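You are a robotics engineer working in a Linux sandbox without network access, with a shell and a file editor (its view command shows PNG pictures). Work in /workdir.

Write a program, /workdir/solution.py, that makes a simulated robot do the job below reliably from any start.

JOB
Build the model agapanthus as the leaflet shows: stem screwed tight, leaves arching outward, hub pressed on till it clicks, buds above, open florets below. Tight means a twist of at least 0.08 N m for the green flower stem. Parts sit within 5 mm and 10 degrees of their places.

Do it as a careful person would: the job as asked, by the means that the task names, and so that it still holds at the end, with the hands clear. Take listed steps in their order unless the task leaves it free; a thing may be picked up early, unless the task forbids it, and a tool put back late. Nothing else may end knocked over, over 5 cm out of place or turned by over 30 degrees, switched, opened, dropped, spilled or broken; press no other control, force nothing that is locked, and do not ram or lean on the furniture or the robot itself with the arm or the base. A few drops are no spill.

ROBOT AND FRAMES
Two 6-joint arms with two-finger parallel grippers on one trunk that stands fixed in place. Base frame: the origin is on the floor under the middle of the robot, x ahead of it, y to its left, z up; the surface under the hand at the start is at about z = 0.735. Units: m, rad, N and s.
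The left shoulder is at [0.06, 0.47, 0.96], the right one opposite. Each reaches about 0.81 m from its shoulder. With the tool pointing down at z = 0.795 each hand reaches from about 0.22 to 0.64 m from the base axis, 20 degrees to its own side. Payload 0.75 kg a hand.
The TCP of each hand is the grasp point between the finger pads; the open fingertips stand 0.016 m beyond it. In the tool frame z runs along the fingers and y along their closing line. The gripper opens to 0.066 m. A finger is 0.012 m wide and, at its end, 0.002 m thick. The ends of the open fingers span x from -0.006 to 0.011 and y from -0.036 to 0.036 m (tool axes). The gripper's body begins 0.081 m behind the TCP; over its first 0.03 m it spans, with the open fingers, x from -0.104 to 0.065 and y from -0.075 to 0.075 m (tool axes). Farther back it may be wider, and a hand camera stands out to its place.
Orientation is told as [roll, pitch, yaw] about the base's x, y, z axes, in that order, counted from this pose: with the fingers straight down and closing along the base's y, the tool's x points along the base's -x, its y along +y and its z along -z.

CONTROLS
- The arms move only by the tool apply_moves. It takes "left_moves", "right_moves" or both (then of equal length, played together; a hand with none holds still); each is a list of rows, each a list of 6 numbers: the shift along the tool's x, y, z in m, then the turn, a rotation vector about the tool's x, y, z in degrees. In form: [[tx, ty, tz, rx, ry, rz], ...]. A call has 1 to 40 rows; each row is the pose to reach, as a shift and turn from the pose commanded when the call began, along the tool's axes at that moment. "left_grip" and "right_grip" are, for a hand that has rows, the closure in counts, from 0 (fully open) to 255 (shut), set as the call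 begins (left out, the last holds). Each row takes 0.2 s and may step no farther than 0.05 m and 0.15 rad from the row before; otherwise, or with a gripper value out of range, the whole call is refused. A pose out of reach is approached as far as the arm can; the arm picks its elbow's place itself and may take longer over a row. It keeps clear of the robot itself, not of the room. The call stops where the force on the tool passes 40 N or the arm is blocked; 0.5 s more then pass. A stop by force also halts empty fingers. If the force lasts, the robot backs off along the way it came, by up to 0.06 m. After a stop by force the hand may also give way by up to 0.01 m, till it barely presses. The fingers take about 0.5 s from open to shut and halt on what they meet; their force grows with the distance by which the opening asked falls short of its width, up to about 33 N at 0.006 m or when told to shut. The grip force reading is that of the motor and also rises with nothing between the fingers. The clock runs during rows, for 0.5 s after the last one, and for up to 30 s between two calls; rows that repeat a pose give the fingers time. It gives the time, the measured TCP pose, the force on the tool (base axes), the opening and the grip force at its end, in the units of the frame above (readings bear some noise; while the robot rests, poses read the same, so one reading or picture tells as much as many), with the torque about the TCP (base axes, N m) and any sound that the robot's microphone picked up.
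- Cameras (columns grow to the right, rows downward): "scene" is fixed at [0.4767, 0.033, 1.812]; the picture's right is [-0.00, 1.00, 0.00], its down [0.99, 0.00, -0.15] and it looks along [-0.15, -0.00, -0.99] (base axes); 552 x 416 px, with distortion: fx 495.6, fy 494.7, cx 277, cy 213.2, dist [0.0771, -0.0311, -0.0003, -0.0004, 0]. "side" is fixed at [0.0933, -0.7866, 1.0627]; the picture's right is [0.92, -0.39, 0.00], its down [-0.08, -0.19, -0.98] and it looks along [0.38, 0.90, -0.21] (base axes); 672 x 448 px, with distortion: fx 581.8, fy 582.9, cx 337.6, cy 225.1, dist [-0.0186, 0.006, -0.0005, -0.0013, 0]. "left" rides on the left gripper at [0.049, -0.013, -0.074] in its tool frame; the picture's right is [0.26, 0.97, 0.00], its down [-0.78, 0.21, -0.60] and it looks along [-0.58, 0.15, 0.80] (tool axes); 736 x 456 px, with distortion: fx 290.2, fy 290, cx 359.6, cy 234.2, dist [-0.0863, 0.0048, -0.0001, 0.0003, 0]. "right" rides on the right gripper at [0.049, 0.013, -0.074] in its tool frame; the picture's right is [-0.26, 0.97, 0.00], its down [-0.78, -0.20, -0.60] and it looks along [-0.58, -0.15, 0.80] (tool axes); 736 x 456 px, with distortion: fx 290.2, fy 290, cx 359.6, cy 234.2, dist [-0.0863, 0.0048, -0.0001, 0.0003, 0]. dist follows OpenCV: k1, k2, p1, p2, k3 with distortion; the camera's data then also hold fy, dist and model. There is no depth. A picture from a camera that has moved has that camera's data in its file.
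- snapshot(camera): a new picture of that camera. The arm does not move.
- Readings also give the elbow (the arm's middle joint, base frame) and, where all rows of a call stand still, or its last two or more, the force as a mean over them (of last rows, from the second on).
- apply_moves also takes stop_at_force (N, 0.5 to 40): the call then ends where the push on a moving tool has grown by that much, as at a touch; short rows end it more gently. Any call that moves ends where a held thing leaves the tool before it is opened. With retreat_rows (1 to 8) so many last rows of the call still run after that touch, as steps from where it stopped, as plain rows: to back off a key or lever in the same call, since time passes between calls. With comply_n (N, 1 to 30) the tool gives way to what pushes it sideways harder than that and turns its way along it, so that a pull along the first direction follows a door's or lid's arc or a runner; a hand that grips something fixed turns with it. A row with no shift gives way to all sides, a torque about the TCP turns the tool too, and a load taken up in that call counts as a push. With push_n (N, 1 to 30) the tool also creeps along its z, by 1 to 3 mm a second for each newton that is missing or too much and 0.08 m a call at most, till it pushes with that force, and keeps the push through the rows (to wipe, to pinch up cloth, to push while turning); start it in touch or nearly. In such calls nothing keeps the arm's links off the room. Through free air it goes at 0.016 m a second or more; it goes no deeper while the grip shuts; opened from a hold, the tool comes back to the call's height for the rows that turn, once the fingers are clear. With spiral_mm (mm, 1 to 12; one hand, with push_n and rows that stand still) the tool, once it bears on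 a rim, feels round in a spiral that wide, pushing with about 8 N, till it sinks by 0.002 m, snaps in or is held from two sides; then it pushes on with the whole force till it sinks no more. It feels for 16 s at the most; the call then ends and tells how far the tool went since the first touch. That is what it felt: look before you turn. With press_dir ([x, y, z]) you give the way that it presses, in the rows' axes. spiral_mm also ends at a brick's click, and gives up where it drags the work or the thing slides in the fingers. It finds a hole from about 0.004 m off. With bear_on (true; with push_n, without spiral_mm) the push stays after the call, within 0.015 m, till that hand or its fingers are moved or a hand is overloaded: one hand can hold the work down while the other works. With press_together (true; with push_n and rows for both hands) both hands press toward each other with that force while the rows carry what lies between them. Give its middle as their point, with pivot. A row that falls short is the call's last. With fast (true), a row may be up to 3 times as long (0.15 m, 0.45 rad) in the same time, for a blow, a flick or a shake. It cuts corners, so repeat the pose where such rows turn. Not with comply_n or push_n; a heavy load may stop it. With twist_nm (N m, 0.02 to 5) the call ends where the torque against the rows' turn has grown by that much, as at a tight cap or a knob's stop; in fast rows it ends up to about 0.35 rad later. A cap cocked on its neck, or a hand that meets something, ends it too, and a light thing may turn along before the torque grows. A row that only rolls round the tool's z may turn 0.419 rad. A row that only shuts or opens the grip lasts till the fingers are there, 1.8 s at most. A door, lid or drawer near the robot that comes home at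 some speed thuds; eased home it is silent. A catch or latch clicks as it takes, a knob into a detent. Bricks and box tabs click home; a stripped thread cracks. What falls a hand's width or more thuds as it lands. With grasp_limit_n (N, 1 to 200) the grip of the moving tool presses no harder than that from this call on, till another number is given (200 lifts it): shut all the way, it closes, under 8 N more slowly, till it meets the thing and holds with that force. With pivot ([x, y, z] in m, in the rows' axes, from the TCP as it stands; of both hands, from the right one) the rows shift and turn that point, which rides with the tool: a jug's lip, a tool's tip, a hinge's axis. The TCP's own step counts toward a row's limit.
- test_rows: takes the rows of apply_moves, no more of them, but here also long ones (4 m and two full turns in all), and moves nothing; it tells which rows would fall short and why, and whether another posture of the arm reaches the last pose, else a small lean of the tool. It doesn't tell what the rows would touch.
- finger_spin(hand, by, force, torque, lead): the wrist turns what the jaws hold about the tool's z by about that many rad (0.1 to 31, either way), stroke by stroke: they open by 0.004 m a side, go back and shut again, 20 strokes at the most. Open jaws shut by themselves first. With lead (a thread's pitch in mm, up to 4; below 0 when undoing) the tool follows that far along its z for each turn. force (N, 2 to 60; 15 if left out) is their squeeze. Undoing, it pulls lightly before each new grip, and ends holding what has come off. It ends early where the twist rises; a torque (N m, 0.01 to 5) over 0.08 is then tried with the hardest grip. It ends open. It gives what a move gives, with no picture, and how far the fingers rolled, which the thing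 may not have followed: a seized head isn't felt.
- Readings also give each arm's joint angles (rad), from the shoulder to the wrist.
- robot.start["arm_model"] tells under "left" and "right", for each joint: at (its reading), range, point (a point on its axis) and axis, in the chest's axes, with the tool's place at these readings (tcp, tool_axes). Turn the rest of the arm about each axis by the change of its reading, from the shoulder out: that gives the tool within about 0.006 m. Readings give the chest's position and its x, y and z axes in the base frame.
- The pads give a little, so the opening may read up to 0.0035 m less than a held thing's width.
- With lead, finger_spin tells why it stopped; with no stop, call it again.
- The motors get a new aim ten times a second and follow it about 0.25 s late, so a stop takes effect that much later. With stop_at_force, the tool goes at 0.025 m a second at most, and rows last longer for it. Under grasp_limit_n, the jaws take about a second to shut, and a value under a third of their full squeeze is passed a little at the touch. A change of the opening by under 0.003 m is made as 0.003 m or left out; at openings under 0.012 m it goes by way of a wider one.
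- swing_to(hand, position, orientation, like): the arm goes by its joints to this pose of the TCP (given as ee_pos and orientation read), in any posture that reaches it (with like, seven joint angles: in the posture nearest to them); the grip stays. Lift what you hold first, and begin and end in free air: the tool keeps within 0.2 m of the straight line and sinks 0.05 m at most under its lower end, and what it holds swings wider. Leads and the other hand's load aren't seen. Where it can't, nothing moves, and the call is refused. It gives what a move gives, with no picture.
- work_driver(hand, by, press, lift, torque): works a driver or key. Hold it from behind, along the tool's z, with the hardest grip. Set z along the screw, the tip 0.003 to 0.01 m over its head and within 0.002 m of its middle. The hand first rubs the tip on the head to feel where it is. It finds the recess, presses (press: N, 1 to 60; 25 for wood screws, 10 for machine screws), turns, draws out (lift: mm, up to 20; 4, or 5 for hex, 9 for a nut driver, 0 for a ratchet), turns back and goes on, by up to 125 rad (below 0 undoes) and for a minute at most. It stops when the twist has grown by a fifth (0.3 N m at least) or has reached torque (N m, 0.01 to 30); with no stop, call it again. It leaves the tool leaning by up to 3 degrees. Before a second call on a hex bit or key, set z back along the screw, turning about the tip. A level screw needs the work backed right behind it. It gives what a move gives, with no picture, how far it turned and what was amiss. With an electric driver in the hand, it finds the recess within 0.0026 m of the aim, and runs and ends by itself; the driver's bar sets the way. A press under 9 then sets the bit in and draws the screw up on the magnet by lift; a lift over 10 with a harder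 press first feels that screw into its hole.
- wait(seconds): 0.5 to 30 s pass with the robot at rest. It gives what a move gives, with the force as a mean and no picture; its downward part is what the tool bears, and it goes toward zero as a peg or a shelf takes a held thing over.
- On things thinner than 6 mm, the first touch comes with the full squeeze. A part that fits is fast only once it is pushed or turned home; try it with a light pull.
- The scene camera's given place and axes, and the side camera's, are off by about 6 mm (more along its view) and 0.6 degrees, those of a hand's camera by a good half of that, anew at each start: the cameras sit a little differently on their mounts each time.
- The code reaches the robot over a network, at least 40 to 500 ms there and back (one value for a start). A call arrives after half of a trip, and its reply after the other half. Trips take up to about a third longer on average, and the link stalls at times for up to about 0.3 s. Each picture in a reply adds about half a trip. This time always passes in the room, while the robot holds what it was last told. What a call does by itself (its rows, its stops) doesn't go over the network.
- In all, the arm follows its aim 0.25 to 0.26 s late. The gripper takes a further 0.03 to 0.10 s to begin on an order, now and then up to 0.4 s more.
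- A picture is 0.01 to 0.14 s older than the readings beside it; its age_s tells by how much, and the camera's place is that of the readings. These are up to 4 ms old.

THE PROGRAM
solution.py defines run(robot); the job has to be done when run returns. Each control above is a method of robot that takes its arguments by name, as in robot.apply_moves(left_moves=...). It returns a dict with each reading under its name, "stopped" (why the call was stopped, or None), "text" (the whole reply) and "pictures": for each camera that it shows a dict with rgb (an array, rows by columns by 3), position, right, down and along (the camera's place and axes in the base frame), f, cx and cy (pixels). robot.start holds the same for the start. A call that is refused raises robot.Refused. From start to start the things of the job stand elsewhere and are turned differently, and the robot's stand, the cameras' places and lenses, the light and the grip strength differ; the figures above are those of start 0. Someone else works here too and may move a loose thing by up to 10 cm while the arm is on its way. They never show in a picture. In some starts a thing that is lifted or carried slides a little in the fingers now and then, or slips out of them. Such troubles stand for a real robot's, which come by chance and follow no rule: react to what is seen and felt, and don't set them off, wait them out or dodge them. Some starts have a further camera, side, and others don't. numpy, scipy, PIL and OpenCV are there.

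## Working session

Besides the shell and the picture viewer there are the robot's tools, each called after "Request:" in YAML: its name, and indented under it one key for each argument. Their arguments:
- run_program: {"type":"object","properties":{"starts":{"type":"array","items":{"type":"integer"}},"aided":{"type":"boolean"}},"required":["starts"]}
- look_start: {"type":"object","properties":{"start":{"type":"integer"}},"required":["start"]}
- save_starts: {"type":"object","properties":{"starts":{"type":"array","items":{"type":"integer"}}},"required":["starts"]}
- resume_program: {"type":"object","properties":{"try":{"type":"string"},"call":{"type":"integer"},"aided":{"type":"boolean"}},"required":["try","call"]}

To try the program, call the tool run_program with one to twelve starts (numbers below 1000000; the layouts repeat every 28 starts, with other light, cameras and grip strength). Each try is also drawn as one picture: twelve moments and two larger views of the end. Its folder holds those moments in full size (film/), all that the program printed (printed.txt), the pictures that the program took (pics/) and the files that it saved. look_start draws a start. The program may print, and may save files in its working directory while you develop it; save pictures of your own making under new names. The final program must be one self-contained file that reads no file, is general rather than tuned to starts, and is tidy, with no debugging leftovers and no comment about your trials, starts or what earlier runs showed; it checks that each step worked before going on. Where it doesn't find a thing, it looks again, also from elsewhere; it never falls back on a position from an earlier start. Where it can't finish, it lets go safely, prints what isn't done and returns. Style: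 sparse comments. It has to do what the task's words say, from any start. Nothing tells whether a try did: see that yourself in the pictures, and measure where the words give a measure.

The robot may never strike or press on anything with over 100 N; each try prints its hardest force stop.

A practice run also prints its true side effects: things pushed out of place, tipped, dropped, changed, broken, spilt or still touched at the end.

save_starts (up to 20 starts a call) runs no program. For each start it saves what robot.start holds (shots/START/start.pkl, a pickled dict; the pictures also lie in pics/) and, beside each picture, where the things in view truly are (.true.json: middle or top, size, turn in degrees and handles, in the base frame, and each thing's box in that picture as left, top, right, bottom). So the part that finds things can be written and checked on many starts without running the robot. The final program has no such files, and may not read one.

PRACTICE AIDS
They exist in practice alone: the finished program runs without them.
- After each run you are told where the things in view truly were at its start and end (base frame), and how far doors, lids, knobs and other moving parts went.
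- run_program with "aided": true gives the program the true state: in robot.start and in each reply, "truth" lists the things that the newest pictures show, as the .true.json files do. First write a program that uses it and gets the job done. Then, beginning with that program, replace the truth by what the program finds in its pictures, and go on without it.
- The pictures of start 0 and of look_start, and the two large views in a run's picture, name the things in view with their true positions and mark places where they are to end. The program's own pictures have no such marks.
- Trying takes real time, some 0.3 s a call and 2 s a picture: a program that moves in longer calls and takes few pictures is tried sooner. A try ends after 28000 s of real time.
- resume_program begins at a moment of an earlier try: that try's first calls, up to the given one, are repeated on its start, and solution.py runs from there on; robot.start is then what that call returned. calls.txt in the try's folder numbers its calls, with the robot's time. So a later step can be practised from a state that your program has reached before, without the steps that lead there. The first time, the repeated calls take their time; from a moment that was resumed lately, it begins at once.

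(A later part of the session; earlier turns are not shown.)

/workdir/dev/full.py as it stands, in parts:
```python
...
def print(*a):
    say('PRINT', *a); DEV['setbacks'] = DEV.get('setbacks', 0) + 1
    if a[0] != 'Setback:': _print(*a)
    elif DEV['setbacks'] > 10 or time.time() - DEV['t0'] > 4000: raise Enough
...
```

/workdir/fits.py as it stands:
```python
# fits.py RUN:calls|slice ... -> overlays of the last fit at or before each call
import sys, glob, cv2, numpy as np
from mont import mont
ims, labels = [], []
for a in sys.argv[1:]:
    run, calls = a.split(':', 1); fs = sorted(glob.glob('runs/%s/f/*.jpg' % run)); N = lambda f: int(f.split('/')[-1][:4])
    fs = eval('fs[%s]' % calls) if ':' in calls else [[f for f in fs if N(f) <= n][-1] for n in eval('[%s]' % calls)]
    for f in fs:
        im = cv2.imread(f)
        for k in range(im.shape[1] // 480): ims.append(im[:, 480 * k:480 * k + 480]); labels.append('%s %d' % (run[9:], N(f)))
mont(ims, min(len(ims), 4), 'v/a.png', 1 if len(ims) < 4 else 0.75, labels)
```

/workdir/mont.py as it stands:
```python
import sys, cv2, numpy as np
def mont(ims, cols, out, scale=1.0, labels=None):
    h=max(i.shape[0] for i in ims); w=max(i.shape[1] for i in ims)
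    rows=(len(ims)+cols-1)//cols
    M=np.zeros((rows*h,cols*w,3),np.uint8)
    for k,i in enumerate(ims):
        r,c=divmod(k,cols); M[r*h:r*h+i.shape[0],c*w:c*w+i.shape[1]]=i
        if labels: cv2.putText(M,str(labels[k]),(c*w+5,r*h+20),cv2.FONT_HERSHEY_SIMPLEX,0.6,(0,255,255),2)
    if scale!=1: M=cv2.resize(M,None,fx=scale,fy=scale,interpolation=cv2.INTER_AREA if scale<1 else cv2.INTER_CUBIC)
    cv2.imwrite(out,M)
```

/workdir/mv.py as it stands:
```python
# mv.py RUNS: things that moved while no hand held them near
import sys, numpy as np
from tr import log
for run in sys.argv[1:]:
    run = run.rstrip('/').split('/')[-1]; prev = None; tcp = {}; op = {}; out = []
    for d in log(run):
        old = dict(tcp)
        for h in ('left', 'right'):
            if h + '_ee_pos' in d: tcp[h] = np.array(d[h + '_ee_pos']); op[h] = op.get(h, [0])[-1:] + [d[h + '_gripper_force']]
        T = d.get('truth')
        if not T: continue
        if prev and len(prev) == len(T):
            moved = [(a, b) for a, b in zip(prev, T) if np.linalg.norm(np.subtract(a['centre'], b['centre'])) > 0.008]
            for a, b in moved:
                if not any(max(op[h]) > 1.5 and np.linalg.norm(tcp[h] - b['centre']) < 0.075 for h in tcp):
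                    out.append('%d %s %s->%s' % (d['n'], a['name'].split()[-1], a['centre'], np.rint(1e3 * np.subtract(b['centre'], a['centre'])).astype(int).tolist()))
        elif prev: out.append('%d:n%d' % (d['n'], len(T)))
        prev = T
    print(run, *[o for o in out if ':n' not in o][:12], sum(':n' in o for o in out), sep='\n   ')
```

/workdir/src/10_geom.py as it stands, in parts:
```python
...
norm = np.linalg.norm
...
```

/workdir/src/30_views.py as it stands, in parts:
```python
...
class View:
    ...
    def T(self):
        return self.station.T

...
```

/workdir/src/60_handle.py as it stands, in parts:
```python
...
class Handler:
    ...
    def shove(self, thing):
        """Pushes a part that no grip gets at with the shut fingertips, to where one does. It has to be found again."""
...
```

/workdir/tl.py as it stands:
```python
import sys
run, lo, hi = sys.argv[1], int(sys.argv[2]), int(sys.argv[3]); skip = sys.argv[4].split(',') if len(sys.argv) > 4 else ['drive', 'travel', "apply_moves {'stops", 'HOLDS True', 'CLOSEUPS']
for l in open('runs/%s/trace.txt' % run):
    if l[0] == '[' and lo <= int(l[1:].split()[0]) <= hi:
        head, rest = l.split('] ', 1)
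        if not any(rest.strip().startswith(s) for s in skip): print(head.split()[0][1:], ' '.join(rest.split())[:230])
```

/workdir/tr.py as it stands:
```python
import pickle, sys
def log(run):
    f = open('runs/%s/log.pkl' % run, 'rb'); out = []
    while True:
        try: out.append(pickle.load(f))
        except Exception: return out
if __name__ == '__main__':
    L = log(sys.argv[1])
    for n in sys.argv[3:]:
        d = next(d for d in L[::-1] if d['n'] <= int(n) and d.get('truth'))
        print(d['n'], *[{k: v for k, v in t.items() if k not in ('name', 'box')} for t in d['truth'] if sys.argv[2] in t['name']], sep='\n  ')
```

```bash
cd /workdir && python tl.py 041_start46 683 765 CLOSEUPS,HOLDS,confirm | cut -c1-170 | head -90; python mv.py runs/041_start46
```

```text
683 POINT bud10_683
683 TAKE bud [377.6 317.5 738.4] z[0. 0. 1.] yaw -0 left 5 0.0
685 travel left [ 0.45 0.23 2.03 0. 0.88 -0.02]
686 measure [0.83] bud [377.8 317.9 738.4] z[0. 0. 1.] yaw -0
687 drive 4 [ 0.2 -0.8 0.2] [ 0.7 -0.7 2.6] 0.0236
688 measure [0.91] bud [377.7 317.8 738.4] z[0.01 0. 1. ] yaw -0
689 drive 8 [0.2 0.6 0.5] [0.6 0.1 2.2] 0.0236
690 grip left 0.0128
691 drive 11 [-1. 0.6 -1.7] [-0.6 0.3 -2.7] 0.0124
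692 measure [0.84] bud [ 2.2 -0.9 72.4] z[ 0.02 0.02 -1. ] yaw 150 in left
692 INSERT bud left 0.1
693 travel right [ 1.2 0.29 1.65 -0.91 0.32 -0.09]
694 measure [0.89] hub [350. 92.2 909.1] z[0. 0. 1.] yaw 168
695 travel left [0.56 0.31 1.33 0.54 1.5 0.06]
697 measure [0.43] bud [ 3.1 -0.9 77.3] z[-0.05 0.04 -1. ] yaw 150 in left
697 measure [0.34] bud [ 1.5 -0.3 86.1] z[-0.05 0.03 -1. ] yaw 150 in left
697 measure [0.41] bud [ 2.9 -0.7 77.5] z[-0.05 0.03 -1. ] yaw 150 in left
697 measure [0.38] bud [ 1.5 -0.4 85.5] z[-0.05 0.03 -1. ] yaw 150 in left
697 measure [0.36] bud [ 1.3 -0.1 84.8] z[-0.05 0.02 -1. ] yaw 150 in left
697 measure [0.37] bud [-5.1 0.9 81.4] z[ 0.09 0.01 -1. ] yaw 150 in left
697 measure [0.37] bud [ 1.8 -0.2 84.8] z[-0.05 0.02 -1. ] yaw 150 in left
697 measure [0.44 0.94] bud [ 3. -0.8 77.6] z[-0.05 0.04 -1. ] yaw 150 in left hub [350.2 92.6 908.9] z[0. 0. 1.] yaw 168
697 measure [0.42] bud [ 2.5 -0.7 79.4] z[-0.05 0.03 -1. ] yaw 150 in left
697 measure [0.42] bud [ 2.8 -0.8 78.3] z[-0.05 0.03 -1. ] yaw 150 in left
697 measure [0.41] bud [ 1.6 -0.8 85.3] z[-0.05 0.04 -1. ] yaw 150 in left
697 measure [0.37] bud [ 0.9 -0.9 85.9] z[-0.05 0.05 -1. ] yaw 151 in left
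697 measure [0.41] bud [ 1.9 -0.8 83.8] z[-0.04 0.03 -1. ] yaw 150 in left
697 measure [0.44] bud [ 3.1 -0.9 77.5] z[-0.05 0.04 -1. ] yaw 150 in left
697 measure [0.45] bud [ 3. -0.7 77.9] z[-0.06 0.03 -1. ] yaw 150 in left
697 measure [0.42 0.93] bud [ 3. -0.8 77.9] z[-0.05 0.04 -1. ] yaw 150 in left hub [350.3 92.6 908.9] z[0. 0. 1.] yaw 168
697 sight aside 1.6 over mouth 9.9 turn 4.0
698 drive 3 [ 0.4 -1.4 -1.7] [ 5.5 -3.2 1.1] 0.0124
699 drive 1 [-0.7 0.1 -0. ] [-2.2 1.5 -2.3] 0.0124
701 measure [0.52 0.92] bud [ 3.8 -0.9 80.9] z[-0.1 0.05 -0.99] yaw 150 in left hub [350.3 92.7 908.9] z[0. 0. 1.] yaw 168
701 measure [0.52] bud [ 3.5 -0.7 81.8] z[-0.1 0.04 -0.99] yaw 150 in left
701 measure [0.47] bud [ 2.9 -1.3 83.5] z[-0.1 0.06 -0.99] yaw 150 in left
701 measure [0.55] bud [ 3.6 -0.8 81.3] z[-0.1 0.04 -0.99] yaw 150 in left
701 measure [0.41] bud [ 3.3 -0.5 85.3] z[-0.11 0.03 -0.99] yaw 150 in left
701 measure [0.51] bud [ 3.3 -0.3 82.7] z[-0.1 0.03 -0.99] yaw 150 in left
701 measure [0.53] bud [ 3.4 -0.5 83.2] z[-0.1 0.04 -0.99] yaw 150 in left
701 measure [0.51] bud [ 3.4 -0.6 82.4] z[-0.1 0.04 -0.99] yaw 150 in left
701 measure [0.55 0.93] bud [ 3.8 -0.8 81.2] z[-0.1 0.04 -0.99] yaw 150 in left hub [350.3 92.8 908.9] z[0. 0. 1.] yaw 168
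701 sight aside 1.4 over mouth 3.0 turn 3.2
702 drive 2 [ 0.5 -1. -1.2] [ 5.3 -2.5 1.3] 0.0124
703 drive 1 [-0.3 -0.1 0.7] [-3.5 1.7 -2.2] 0.0124
704 drive 1 [0.8 0.2 0.4] [ 3. -1.8 1. ] 0.0124
705 drive 1 [-0.3 0.3 0.1] [ 0.9 -0.1 -0.5] 0.0124
706 drive 1 [-0.4 -0. 0.2] [-1.5 0.8 -1. ] 0.0124
707 drive 1 [0.2 0.3 0.8] [-3.3 1.1 -3.4] 0.0124
709 measure [0.52 0.93] bud [ 5.3 -1.4 82.9] z[-0.15 0.06 -0.99] yaw 150 in left hub [350.1 92.6 908.9] z[-0. 0. 1.] yaw 168
709 measure [0.49] bud [ 4.7 -1. 84.6] z[-0.15 0.06 -0.99] yaw 150 in left
709 measure [0.5] bud [ 4.7 -0.9 84.6] z[-0.15 0.05 -0.99] yaw 150 in left
709 measure [0.47] bud [ 4.7 -0.9 84.3] z[-0.15 0.05 -0.99] yaw 150 in left
709 measure [0.5] bud [ 4.7 -0.8 84.4] z[-0.15 0.05 -0.99] yaw 150 in left
709 measure [0.49] bud [ 4.7 -0.9 84.5] z[-0.15 0.05 -0.99] yaw 150 in left
709 measure [0.5] bud [ 4.6 -0.9 84.7] z[-0.15 0.05 -0.99] yaw 150 in left
709 measure [0.48] bud [ 4.7 -0.4 84.4] z[-0.15 0.04 -0.99] yaw 150 in left
709 measure [0.5 0.93] bud [ 5.3 -1.4 83.2] z[-0.15 0.06 -0.99] yaw 150 in left hub [350.2 92.7 908.9] z[-0. 0. 1.] yaw 168
709 sight aside 1.2 over mouth 0.8 turn 3.1
710 drive 2 [ 2.3 -0.4 -0.6] [ 4.9 -2.6 1.2] 0.0124
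711 drive 1 [ 0. -0.2 0.5] [-2.1 1.8 -2.1] 0.0124
712 drive 1 [ 0.3 -0.1 0.5] [ 1.6 -0.7 0.3] 0.0124
713 drive 1 [ 0.1 -0. 0.4] [ 0.6 -0.4 0. ] 0.0124
714 drive 1 [ 0.7 -0.3 0. ] [ 2.2 -1.5 1.7] 0.0124
715 drive 1 [-1. 0.3 -0.2] [-0.7 1.7 -1.2] 0.0124
717 measure [0.54 0.93] bud [ 5.8 -1.2 85.5] z[-0.19 0.07 -0.98] yaw 150 in left hub [350.2 92.5 909. ] z[-0. 0. 1.] yaw 168
717 measure [0.45] bud [ 5.9 -1.1 86.5] z[-0.2 0.06 -0.98] yaw 150 in left
717 measure [0.45] bud [ 5.6 -1. 86.7] z[-0.2 0.06 -0.98] yaw 150 in left
717 measure [0.5] bud [ 5.6 -0.4 87.7] z[-0.2 0.05 -0.98] yaw 150 in left
717 measure [0.48] bud [ 5.7 -1. 86.5] z[-0.19 0.06 -0.98] yaw 150 in left
717 measure [0.45] bud [ 5.7 -1.1 86.4] z[-0.19 0.06 -0.98] yaw 150 in left
717 measure [0.47] bud [ 5.7 -1. 86.4] z[-0.19 0.06 -0.98] yaw 150 in left
717 measure [0.47] bud [ 5.7 -1. 87.3] z[-0.2 0.06 -0.98] yaw 150 in left
717 measure [0.45 0.93] bud [ 5.8 -1. 85.9] z[-0.19 0.06 -0.98] yaw 150 in left hub [350.2 92.6 909. ] z[-0. 0. 1.] yaw 168
717 sight aside 1.5 over mouth -1.0 turn 3.3
718 drive 2 [-0.4 -1.2 -1.1] [ 4.9 -2.7 1.2] 0.0124
719 drive 1 [ 0.1 0.3 -0.9] [-1.6 0.6 -2.8] 0.0124
720 drive 1 [ 0.1 -0.3 1.3] [-2.1 1. -2.8] 0.0124
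721 drive 1 [ 0.7 -0.6 0.2] [ 2.4 -1.7 1.8] 0.0124
722 drive 1 [-0.5 0.1 -0.1] [ 0.2 -0.2 -0.5] 0.0124
723 drive 3 [ 0.8 1. -0.3] [ 1.8 -1.2 2.1] 0.0124
725 measure [0.5 0.91] bud [ 8.2 -1.6 87. ] z[-0.26 0.07 -0.96] yaw 149 in left hub [350.2 92.5 909. ] z[-0. 0. 1.] yaw 168
725 measure [0.52] bud [ 7.9 -1.6 86.3] z[-0.25 0.08 -0.96] yaw 149 in left
725 measure [0.54] bud [ 7.9 -1.6 86.4] z[-0.25 0.08 -0.96] yaw 149 in left
725 measure [0.53] bud [ 7.8 -1.6 87.3] z[-0.25 0.07 -0.97] yaw 150 in left
725 measure [0.53] bud [ 7.9 -1.5 86.6] z[-0.25 0.07 -0.96] yaw 150 in left
725 measure [0.56] bud [ 8. -1.6 86.7] z[-0.25 0.07 -0.96] yaw 150 in left
725 measure [0.51] bud [ 7.9 -1.6 86.5] z[-0.25 0.08 -0.96] yaw 149 in left
725 measure [0.53] bud [ 7.9 -1.6 86.3] z[-0.25 0.08 -0.96] yaw 149 in left
725 measure [0.55 0.9 ] bud [ 8.1 -1.8 86.8] z[-0.25 0.08 -0.96] yaw 149 in left hub [350.2 92.5 909. ] z[-0. 0. 1.] yaw 168
041_start46
   735 bud [0.362, 0.125, 0.989]->[-107, 36, -248]
   0
```

```bash
cd /workdir && python fits.py 041_start46:692,697,709,725; python tl.py 041_start46 725 760 CLOSEUPS,HOLDS,confirm,measure,travel,drive | cut -c1-170; python tl.py 041_start51 54 140 CLOSEUPS,HOLDS,drive,travel | grep -i "hub\|PUTD" | cut -c1-170
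```

```text
725 sight aside 1.8 over mouth -4.9 turn 3.8
728 sight aside 2.7 over mouth -9.8 turn 3.5
731 sight aside 3.1 over mouth -12.1 turn 3.0
734 sight aside 2.3 over mouth -12.7 turn 3.0
735 apply_moves {'heard': 'thud, thud'}
745 PRINT Setback: the bud is not where it should be
745 POINT recover_745
757 FORGET bud [353.2 98.4 948.6] z[0.32 0.53 0.78] yaw 60
757 ADD bud [216.6 172.7 728.2] z[ 0.93 -0.29 0.22] yaw 83
```

View /workdir/v/a.png

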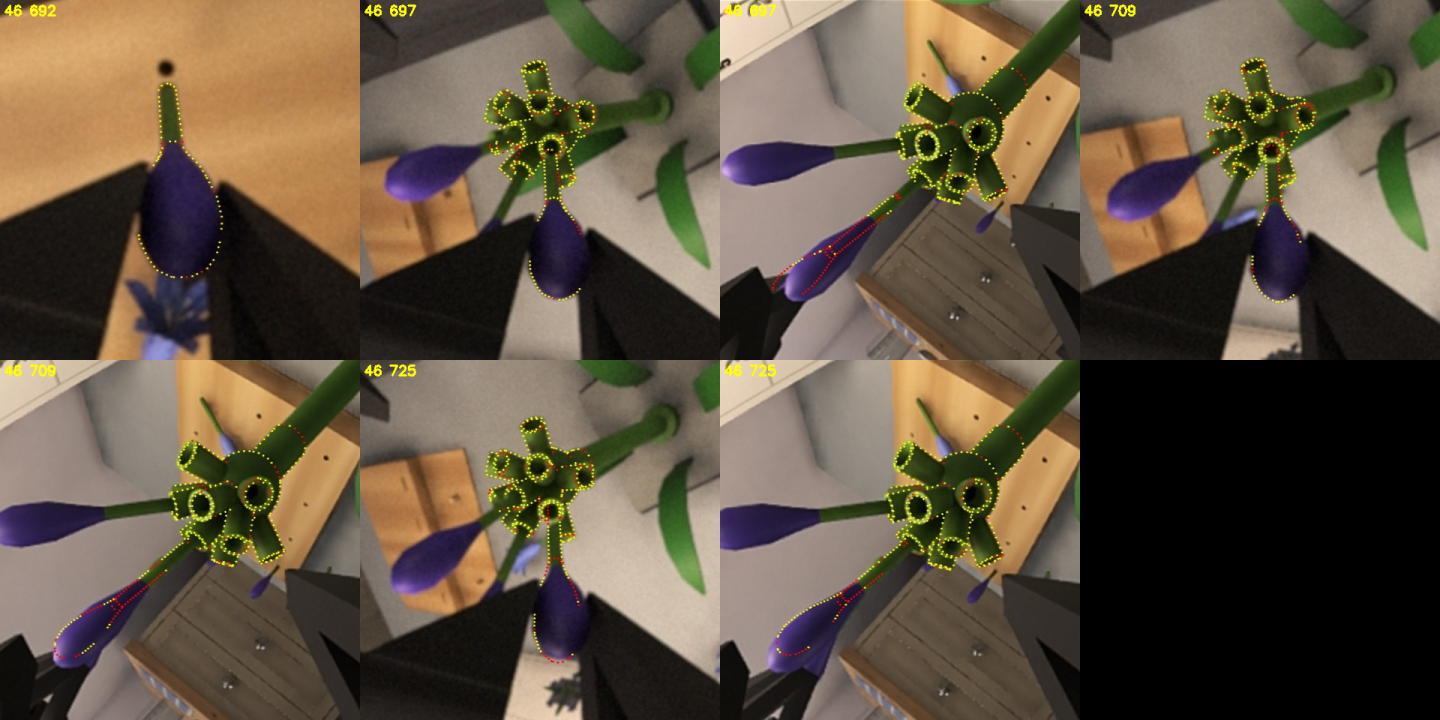

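```bash
cd /workdir
cat src/25_parts.py; python tl.py 041_start51 571 610 CLOSEUPS,HOLDS | cut -c1-150 | head -50
```

```text
# ------------------------------------------------------- the kit and the robot

class Kind:
    """A sort of thing. Its origin is the middle of its foot, and z points up its axis."""

    def __init__(self, name, *bodies, grain=0.003, round=False, centre=None):
        self.name, self.round = name, round
        self.mesh = Mesh(*bodies, grain=grain)
        self.centre = self.mesh.middle if centre is None else np.array(centre) / 1000

    @property
    def hue(self):
        return list(self.mesh.probes)[-1]

    @cached_property
    def hull(self):
        return ConvexHull(self.mesh.triangles.reshape(-1, 3))

    def lowest(self, T):
        return carry(T, self.hull.points[self.hull.vertices])[..., 2].min(-1)

    @cached_property
    def rests(self):
        """Poses in which it could lie on the plane z = 0."""
        faces = np.unique(self.hull.equations.round(4), axis=0)
        height = -(faces[:, :3] @ self.centre + faces[:, 3])
        below = self.centre + height[:, None] * faces[:, :3]
        faces = faces[(below @ faces[:, :3].T + faces[:, 3]).max(1) < 0.001]
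        return pose(flipped(frame(-faces[:, :3], [0.9, 0.3, 0.2])), -faces[:, 3:] * EZ)


class Thing:
    """A thing with its pose: in the room, or in the tool frame of the hand that holds it."""
    riders, squash = (), np.eye(4)

    def __init__(self, kind, T, holder=None):
        self.kind, self.mesh, self.T, self.holder = kind, kind.mesh, T, holder

    def seen_in(self, view):
        return view.stations[self.holder].tool @ self.T if self.holder else self.T

    def move(self, T, apart=()):
        for rider in self.riders:
            if rider not in apart:
                rider.move(T @ inv(self.T) @ rider.T, apart)
        self.T = T

    def squeeze(self, share, tool=np.eye(4)):
        """Narrows its shape along the closing line of a hand."""
        squash = tool @ np.diag([1, share, 1, 1]) @ inv(tool)
        self.squash = inv(rigid(squash)) @ squash
        bodies = [(carry(self.squash, corners), faces, tone) for corners, faces, tone in self.kind.mesh.bodies]
        self.mesh = Mesh(*bodies) if share < 1 else self.kind.mesh

    def tool_for(self, grip):
        return rigid(self.squash @ grip.tool @ shift(PAD)) @ shift(-PAD)

    @property
    def stack(self):
        """It and all that is built onto it."""
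        return [self] + [thing for rider in self.riders for thing in rider.stack]

    @property
    def centre(self):
        return carry(self.T, self.kind.centre)


def socket(tilt, turn):
    return shift(0.0275 * EZ) @ spin(np.radians(turn)) @ spin(np.radians(tilt), 1)


BUD_TUBES = [socket(0, 0)] + [socket(32, 36 + 72 * k) for k in range(5)]
FLORET_TUBES = [socket(62, 72 * k) for k in range(5)]
ON_STUD, ON_SPIGOT = shift(0.0405 * EZ), shift(0.1339 * EZ)
SLOTS = [spin(k * np.pi / 2) @ shift([0.032, 0, 0.0394]) for k in range(4)]
BOARD_HOLES = shift(np.delete(grid((-70, 0, 70), (-97.5, -32.5, 32.5, 97.5), (4,)), 8, 0) / 1000)
RACK_SLOTS = shift(grid((-75, -25, 25, 75), (0,), (3.7,)) / 1000) @ spin(-np.pi / 2)
RACK_PEGS = shift(grid((55, -55), (58,), (3.8,)) / 1000)
LEAN = np.radians(15)

BENCH = Kind('bench', block(-350, 132, -484, 484, -20, 0), block(0, 4, -212, 212, 0, 303, 'grey', spin(LEAN, 1)),
             block(4, 6, -218, 218, 0, 308, None, spin(LEAN, 1)), block(15, 117, -560, 560, 485, 700), grain=0.012)
WALL = Mesh(block(0, 2, -800, 700, 0, 700), grain=0.012)
BOARD = Kind('bud board', block(-95, 95, -125, 125, 0, 24.6, 'wood'), grain=0.005)
RACK = Kind('leaf rack', block(-100, 100, -89.3, 15.4, 0, 23, 'wood'), block(-100, 100, 14.4, 85, 0, 3.5, 'wood'),
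            *[lathe([(2.8, 0), (2.8, 10)], None, peg, 6) for peg in RACK_PEGS], grain=0.005)
PLINTH = Kind('plinth', block(-55, 55, -55, 55, 0, 23.3, 'grey'), block(-50, 50, -50, 50, 23.3, 39.4, 'grey'),
              lathe([(2.94, 38.4), (2.94, 49.1), (1.94, 51.6)], 'grey'),
              *[block(-1.95, 1.95, -7.6, 7.6, 0, 0.01, 'hole', slot) for slot in SLOTS], grain=0.004)
STEM = Kind('stem', lathe([(12.4, 0), (12.4, 13.4)], 'green'), lathe([(6.6, 12.4), (6.6, 134.5)], 'green', sides=16),
            lathe([(3.9, 133.5), (3.9, 142.4), (2.5, 145.2)], 'green'), round=True, centre=(0, 0, 58))
LEAF = Kind('leaf', strap([(0, 0, 14, 2.85), (0, 20.9, 15, 2.85), (0.3, 39.3, 18, 2.7), (5.7, 59.1, 20, 2.5),
                           (16.9, 76.6, 20, 2.3), (34, 88.3, 18.1, 2.1), (53.2, 92, 13.1, 1.9), (70.7, 87.7, 2.5, 1.7)]),
            centre=(13, 0, 53))
HUB = Kind('hub', lathe([(7.3, 0), (7.3, 22.5)], 'green'),
           lathe([(13 * np.sin(a), 27.5 - 13 * np.cos(a)) for a in np.linspace(0.4, 2.2, 6)], 'green', sides=16),
           *[lathe([(4.6, 9), (4.6, 27), (3.7, 27), (2.5, 22), (0.1, 15)], 'green', T) for T in BUD_TUBES + FLORET_TUBES],
           centre=(0, 0, 31))
BUD = Kind('bud', lathe([(1.4, 0), (2.2, 2.5), (2.2, 40.6)], 'green'),
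           lathe([(2.27, 37.6), (3.5, 44), (5.7, 52), (6.8, 60), (6.9, 67), (5.5, 73), (2.85, 76.5), (1.2, 77.5)], 'purple'),
           round=True, centre=(0, 0, 55))
FLORET = Kind('floret', lathe([(1.4, 0), (2.25, 2.5), (2.25, 39.8)], 'green'),
              lathe([(2.1, 37.8), (3.5, 40.8), (5.6, 46), (6.2, 53), (6.2, 60)], 'blue'),
              lathe([(7.5, 59), (11, 68), (18, 75)], 'ragged blue'), round=True, centre=(0, 0, 48))


def finger(*rings, tone=None, side=1, opening=0.0):
    return loft([(oblong(*ring) + EY * opening / 2) * [1, side, 1] for ring in rings], tone)


PAD = np.array([0.003, 0, 0.01])
TIP, KNUCKLE = np.array([-1.45, 8.5, -0.1, 1.55, 15.2]), np.array([-19.2, 17.9, 4.9, 23.3, -33])
FINGER_ROOT = ((-20, 19, 4, 24, -31), (-24, 23, 4.5, 29, -37), (-28, 27, 5, 30, -47), (-24, 24, 6, 31, -75))
FINGERS = {side: Mesh(finger(TIP + [-1, 1, -0.2, 1, 1], *FINGER_ROOT, side=side), grain=0.005) for side in (1, -1)}
PALM = Mesh(block(-36, 29, -78, 78, -100, -76), block(29, 63, -27, 27, -90, -76), block(-114, -40, -25, 25, -135, -96),
            block(-40, 22, -27, 27, -132, -100), grain=0.008)
LINKS = [Mesh(block(-a, a, -a, a, -20, 1000 * length + b), grain=0.012)
         for a, b, length in ((36, 30, UPPER_ARM), (28, 20, FOREARM), (27, -130, HAND))]
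FINGER_BALLS = packed(finger(*[TIP + share * (KNUCKLE - TIP) for share in (0, 0.08, 0.18, 0.32, 0.5, 0.72, 1)],
                             *FINGER_ROOT[2:])[0])
PALM_BALLS = np.concatenate([packed(body[0], 0.02) for body in PALM.bodies])


def hand_meshes(tool, opening):
    return [(mesh, tool @ shift(side * EY * opening / 2)) for side, mesh in FINGERS.items()] + [(PALM, tool)]


def arm_meshes(hand, q, tool, opening):
    """The (mesh, pose) pairs of an arm, fingers first."""
    joints = np.array([shoulder(hand), *chain(hand, q)[1:], tool[:3, 3]])
    links = pose(frame(np.diff(joints, axis=0), [0.01, 0.02, 1]), joints[:3])
    return [*hand_meshes(tool, opening), *zip(LINKS, links)]


def cloud_of(meshes):
    return np.concatenate([carry(T, mesh.skin) for mesh, T in meshes])


def hand_balls(*openings):
    one = np.concatenate([FINGER_BALLS + [0, opening / 2, 0, 0] for opening in openings])
    return np.r_[one, one * [1, -1, 1, 1], PALM_BALLS, grid((0,), (0,), (-0.15, -0.175, -0.2), (0.037,))]


def load_balls(kind, T):
    points = kind.mesh.skin[np.unique(np.rint(kind.mesh.skin / 0.008), axis=0, return_index=True)[1]]
    return np.c_[carry(T, points), np.full(len(points), 0.002)]
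571 measure [0.] hub [ 699.5 -233.1 735.3] z[0.01 0.01 1. ] yaw -18
571 measure [0.] hub [ 699.5 -233.1 735.3] z[0.01 0.01 1. ] yaw -18
571 PRINT Setback: the hub is not where it should be
571 POINT recover_571
573 travel left [-0.15 -0.35 1.75 0. 1.35 0. ]
574 travel right [-0.15 -0.35 1.75 0. 1.35 0. ]
577 travel right [0.07 0.37 1.72 1.06 0.74 0.83]
579 travel right [-0.18 0.98 0.78 1.08 1.42 2.19]
581 travel right [0.19 0.8 0.63 0.4 1.3 2.67]
582 confirm False 0.04 hub [ 699.5 -233.1 735.3] z[0.01 0.01 1. ] yaw -18
582 FORGET hub [ 699.5 -233.1 735.3] z[0.01 0.01 1. ] yaw -18
582 confirm False 0.06 hub [ 699.5 -233.1 735.3] z[0.01 0.01 1. ] yaw -18
582 ADD hub [ 746.4 -276.1 740.8] z[-0.05 -0.92 0.38] yaw -31
583 travel left [0.25 0.25 2.01 1.22 1.06 0.79]
585 travel left [0.87 0.26 1.56 0.13 1.18 1.79]
587 travel right [ 0.57 0.44 1.74 1.08 0.87 -0.22]
589 travel right [0.67 0.51 1.39 0.92 0.83 1.35]
590 measure [0.93] plinth [408. 84. 735.] z[-0. -0. 1.] yaw 78
590 confirm True 0.93 stem [407.8 83.9 775.6] z[-0. 0. 1.] yaw 78
590 confirm True 0.96 leaf [414.6 114.7 759.9] z[0.01 0.06 1. ] yaw 78
590 confirm True 0.97 leaf [376.8 90.3 759.9] z[-0.06 0.01 1. ] yaw 168
590 confirm True 0.94 leaf [401.6 52.9 759.9] z[-0.01 -0.06 1. ] yaw -102
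590 confirm True 0.97 leaf [438.9 77.4 760.2] z[ 0.06 -0.01 1. ] yaw -12
590 POINT hub5_590
590 SHOVE hub [ 746.4 -276.1 740.8] z[-0.05 -0.92 0.38] yaw -31
591 travel left [-0.15 -0.35 1.75 0. 1.35 0. ]
592 grip right 0.0
593 travel right [ 0.14 0.85 1.28 0.57 0.32 -1.21]
594 grip right 0.0
595 measure [0.89] hub [ 745.9 -275.8 740.9] z[-0.05 -0.92 0.39] yaw -32
596 drive 5 [-0.8 -1. 1.8] [-6.1 -0.4 1.4] 0.0
597 drive 1 [-0.5 -0.5 -1.3] [ 4.8 0.5 -0.4] 0.0
598 drive 1 [-0.7 -0.8 -1.1] [-3.7 -0.9 0. ] 0.0
599 drive 1 [-0.5 -0.9 -0.6] [-2.2 -0.4 -0.5] 0.0
600 measure [0.94] hub [ 745.7 -275.9 741. ] z[-0.06 -0.92 0.39] yaw -32
601 drive 8 [ 1.1 -0.2 1.9] [-6.7 -0.9 1.7] 0.0
602 drive 1 [0.2 0.5 0.9] [ 2.8 -0.2 -0.8] 0.0
603 drive 1 [0.2 0.7 0.8] [ 5.4 0.2 -0.3] 0.0
604 drive 1 [ 1. -0.8 0.4] [ 4.2 0.7 -1.1] 0.0
605 drive 13 [ 1.1 -2.4 3.8] [-7.2 -2.1 2.2] 0.0
606 grip right 0.0
607 drive 10 [ 1.8 0.2 -0.1] [ 7.4 0.7 -2.7] 0.0
607 FORGET hub [ 745.7 -275.9 741. ] z[-0.06 -0.92 0.39] yaw -32
607 PRINT Setback: no hub could be brought to its seat
607 POINT recover_607
609 travel right [-0.15 -0.35 1.75 0. 1.35 0. ]
```

View /workdir/runs/041_start51/film.png

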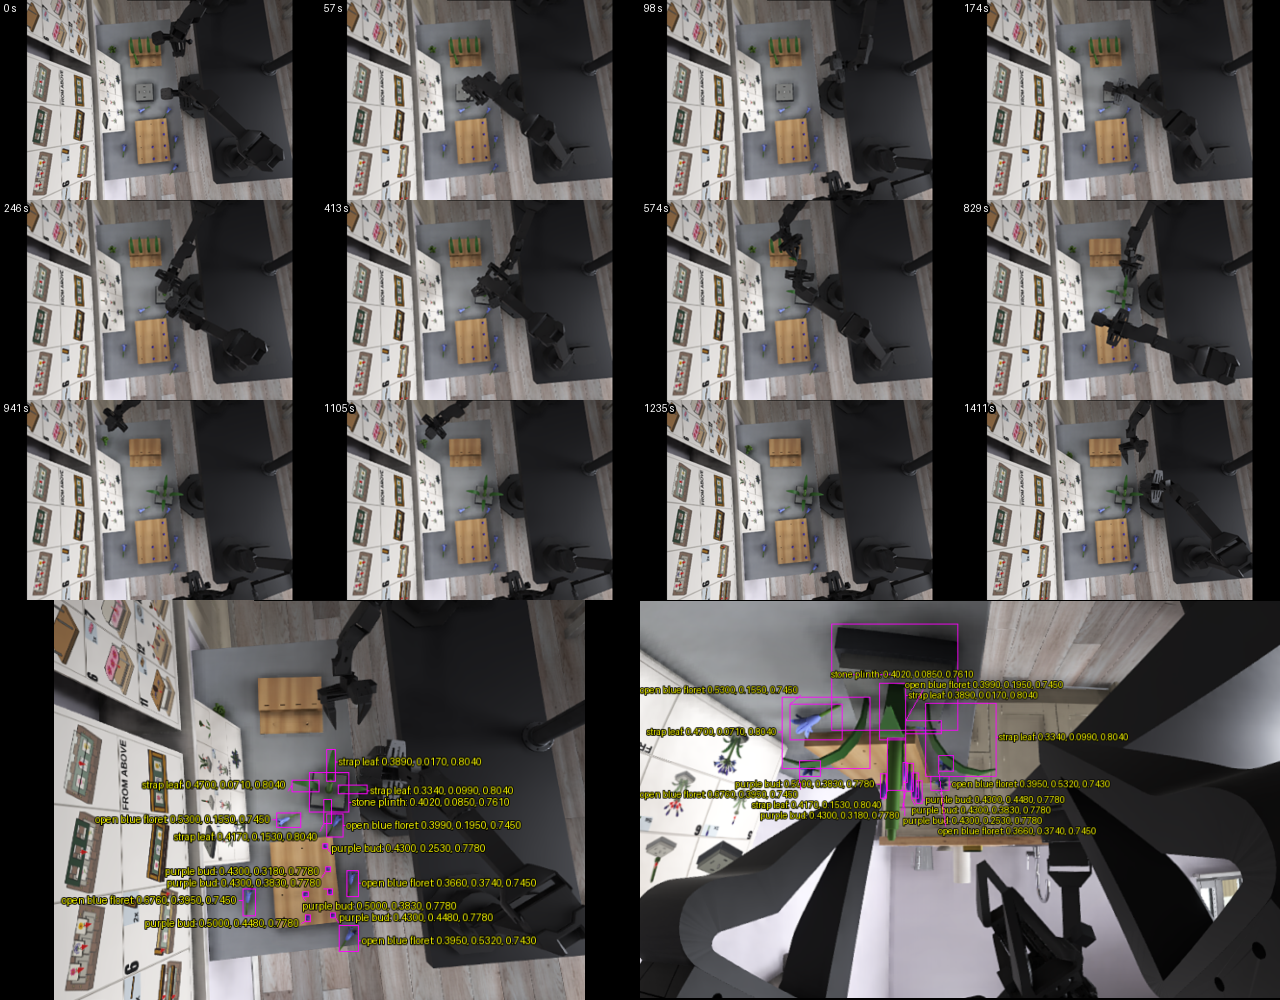

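```bash
cd /workdir && cat > t65.py <<'E'
# per insertion: agreement of the load at each sight, drift of the in-hand pose, outcome
import re, glob, sys, numpy as np
nums = lambda s: np.array(re.findall(r'-?\d+\.?\d*', s), float)
rows = []
for r in sorted(glob.glob('runs/03[5-9]_*') + glob.glob('runs/04*')):
    try: T = [(int(l[1:].split()[0]), l.split('] ', 1)[1].strip()) for l in open(r + '/trace.txt') if l[0] == '[' and '] ' in l]
    except Exception: continue
    cur = None
    for i, (n, l) in enumerate(T):
        if l.startswith('INSERT'):
            before = next(T[k][1] for k in range(i, 0, -1) if T[k][1].startswith('measure'))
            cur = dict(run=r[5:], n=n, kind=l.split()[1], a=[], p=[], ok=None, p0=nums(before)[1:4], h=[]); rows.append(cur)
        elif cur and cur['ok'] is None:
            if l.startswith('sight'):
                v = nums(T[i - 1][1]); cur['a'].append(v[0]); cur['p'].append(v[2:5]); cur['h'].append(nums(l))
            elif l.startswith('POINT') or l.startswith('PRINT The'): cur['ok'] = 'ok'
            elif l.startswith('PRINT'): cur['ok'] = l[15:60]
for kind in ('stem', 'leaf', 'hub', 'bud', 'floret'):
    R = [x for x in rows if x['kind'] == kind and x['a']]
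    print(kind, len(R), 'first', np.percentile([x['a'][0] for x in R], [1, 3, 10, 50]).round(2), 'min', np.percentile([min(x['a']) for x in R], [1, 3, 10, 50]).round(2), 'sights', np.percentile([len(x['a']) for x in R], [50, 90, 99]))
    for x in R:
        drift = np.linalg.norm(np.array(x['p']) - x['p'][0], axis=1).max()
        if kind != 'leaf' and (x['a'][0] < 0.62 or drift > 4 or len(x['a']) > 10) or x['ok'] != 'ok':
            print('   ', x['run'], x['n'], 'first %.2f min %.2f n %d drift %.1f' % (x['a'][0], min(x['a']), len(x['a']), drift), x['ok'])
E
python t65.py; cat src/40_plan.py | head -108
```

```text
stem 47 first [0.83 0.89 0.92 0.95] min [0.81 0.86 0.9  0.94] sights [ 6. 10. 11.]
    035_start20 122 first 0.97 min 0.96 n 11 drift 2.1 ok
    041_start51 89 first 0.94 min 0.94 n 11 drift 2.1 ok
leaf 191 first [0.56 0.63 0.74 0.9 ] min [0.45 0.52 0.64 0.87] sights [ 8.  13.  22.1]
    035_start23 282 first 0.68 min 0.60 n 25 drift 7.5 the leaf does not go into its seat
    036_start26 505 first 0.74 min 0.72 n 5 drift 1.5 the leaf has shifted in the hand
    039_start42 385 first 0.82 min 0.67 n 16 drift 0.8 the leaf does not go into its seat
    040_start45 409 first 0.92 min 0.86 n 13 drift 2.1 the left arm stopped: row 28 (row 28: the arm
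    040_start47 724 first 0.70 min 0.61 n 15 drift 27.0 the leaf has shifted in the hand
    040_start47 847 first 0.86 min 0.41 n 10 drift 14.0 the leaf is not where it should be
    041_start53 337 first 0.84 min 0.76 n 14 drift 15.6 the leaf has shifted in the hand
    041_start56 481 first 0.83 min 0.60 n 7 drift 4.0 the left arm stopped: row 4 (row 4: the arm w
hub 44 first [0.86 0.86 0.88 0.9 ] min [0.82 0.83 0.84 0.89] sights [6.  7.7 9. ]
    035_start24 440 first 0.93 min 0.87 n 5 drift 0.1 the hub did not click
bud 263 first [0.71 0.74 0.78 0.88] min [0.61 0.64 0.72 0.83] sights [ 7.  8. 11.]
    035_start21 730 first 0.74 min 0.66 n 11 drift 1.0 ok
    036_start25 614 first 0.92 min 0.74 n 8 drift 5.9 ok
    039_start41 778 first 0.75 min 0.69 n 9 drift 9.2 ok
    041_start46 692 first 0.42 min 0.42 n 8 drift 12.2 the bud is not where it should be
    041_start49 679 first 0.86 min 0.78 n 11 drift 1.7 ok
    041_start59 796 first 0.85 min 0.63 n 7 drift 4.8 ok
    041_start60 673 first 0.86 min 0.86 n 15 drift 4.3 ok
    041_start60 809 first 0.92 min 0.85 n 12 drift 1.5 ok
floret 212 first [0.7  0.72 0.81 0.89] min [0.63 0.65 0.7  0.83] sights [ 7.    8.   11.89]
    035_start18 1045 first 0.81 min 0.70 n 10 drift 4.9 ok
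    035_start19 921 first 0.72 min 0.66 n 12 drift 1.1 ok
    035_start19 1049 first 0.92 min 0.88 n 11 drift 4.3 ok
    036_start26 1246 first 0.91 min 0.86 n 7 drift 0.6 the floret is not where it should be
    039_start33 1046 first 0.75 min 0.66 n 11 drift 1.8 ok
    039_start55 1046 first 0.90 min 0.65 n 11 drift 3.7 ok
    041_start49 1030 first 0.87 min 0.83 n 12 drift 5.7 ok
    041_start57 863 first 0.72 min 0.72 n 11 drift 4.2 ok
    041_start59 1048 first 0.92 min 0.81 n 14 drift 3.7 ok


# ---------------------------------------------------- clearance and routes

STAND = Mesh(block(-100, 195, -620, 620, 760, 840), *[block(-40, 150, y - 85, y + 85, 840, 985) for y in (-470, 470)], grain=0.015)
LEVERS = np.array([0.6, 0.6, 0.45, 0.2, 0.22, 0.12])
ROAMING = (-1, -1.2, 0.5, -3, 0.2, -3), (2, 1.15, 2.6, 3, 1.85, 3)
HORIZON = 0.03


class Failure(Exception):
    """A step didn't work out."""


class Blocked(Failure):
    """There is no free way."""


class Lost(Failure):
    def __init__(self, thing):
        super().__init__('the %s is not where it should be' % thing.kind.name)
        self.thing = thing


def comfort(q, stretch):
    """How far postures are from the arm's limits: positive if usable, 1 if well inside."""
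    limits = np.minimum(q - Q_LOW, Q_HIGH - q).min(-1)
    return np.min([(limits - 0.1) / 0.25, (0.595 - stretch) / 0.03, (stretch - 0.22) / 0.05,
                   (q[..., 4] - 0.25) / 0.3, (1.85 - q[..., 4]) / 0.1, np.ones_like(stretch)], 0)


def distance(a, b):
    return norm((a - b) * LEVERS, axis=-1)


class Room:
    """Clouds of points that an arm has to keep clear of."""

    def __init__(self, clouds, floor=TABLE):
        self.tree = cKDTree(np.concatenate([STAND.skin, *clouds]), 32, balanced_tree=False)
        self.floor = floor

    def gaps(self, centres, radii):
        gaps = np.minimum(centres[..., 2] - self.floor - radii, HORIZON)
        for group in (radii <= 0.016, radii > 0.016):
            if group.any():
                near = self.tree.query(centres[..., group, :], distance_upper_bound=HORIZON + radii[group].max())[0]
                gaps[..., group] = np.minimum(gaps[..., group], near - radii[group])
        return gaps

    def clearance(self, T, balls):
        return self.gaps(carry(T, balls[:, :3]), balls[:, 3]).min(-1)

    def arm_clearance(self, calibration, q, balls):
        tool, elbow, wrist = chain(calibration.hand, q + calibration.zeros)
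        forearm = wrist[..., None, :] + np.linspace(0, 0.8, 6)[:, None] * (elbow - wrist)[..., None, :]
        return np.minimum(self.clearance(calibration.base @ tool, balls), self.gaps(forearm, np.full(6, 0.042)).min(-1))


class Route:
    """The search for an arm's way between two postures. The farther from both, the more clearance it keeps."""

    def __init__(self, room, calibration, ends, balls):
        self.room, self.calibration, self.ends, self.balls = room, calibration, np.array(ends), balls
        self.at_ends, self.tools, self.margin = self.gaps(self.ends), calibration.tool(self.ends), 0.018

    def gaps(self, q):
        return self.room.arm_clearance(self.calibration, q, self.balls)

    @staticmethod
    def leg(a, b):
        return np.linspace(a, b, 2 + int(np.abs((b - a) * LEVERS).sum() / 0.014))[1:]

    def advance(self, a, b):
        """The posture b if the straight way to it is free, else one well before the obstacle."""
        way = self.leg(a, b)
        for first in range(0, len(way), 16):
            q = way[first:first + 16]
            away = norm(self.calibration.tool(q)[:, None, :3, 3] - self.tools[:, :3, 3], axis=2)
            blocked = self.gaps(q) < np.minimum((self.at_ends - 0.003 + 8 * self.margin * away).min(1), self.margin)
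            if blocked.any():
                return np.r_[[a], way][int(0.6 * (first + blocked.argmax()))]
        return b

    def beside(self, q, rng):
        """A posture drawn back and up from q, or one anywhere around it."""
        T = shift(rng.random(3) ** 2 * [-0.06, 0, 0.2]) @ self.calibration.tool(q) @ shift(-0.1 * rng.random() * EZ)
        drawn, stretch = self.calibration.joints(T)
        if stretch > 0.6 or rng.random() < 0.4:
            drawn = q + rng.random() * (0.12 * rng.normal(size=6) / LEVERS - [0, 0.3, 0, 0, 0, 0])
        return np.clip(drawn, *ROAMING)

    def corners(self, rng):
        """Grows ways from both ends till they meet."""
        trees = [[[end]] for end in self.ends]

        def grow(tree, q):
            way = min(tree, key=lambda way: distance(way[-1], q))
            tree.append(way + [self.advance(way[-1], q)])
            return tree[-1][-1]

        for attempt in range(240):
            self.margin = 0.018 if attempt < 80 else 0.008
            own, other = trees[attempt % 2], trees[1 - attempt % 2]
            q = grow(own, self.beside(own[rng.integers(len(own))][-1], rng)) if attempt else own[0][0]
            if grow(other, q) is q:
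                return trees[0][-1] + trees[1][-1][-2::-1]
        raise Blocked('no free way for the %s arm' % self.calibration.hand)
```

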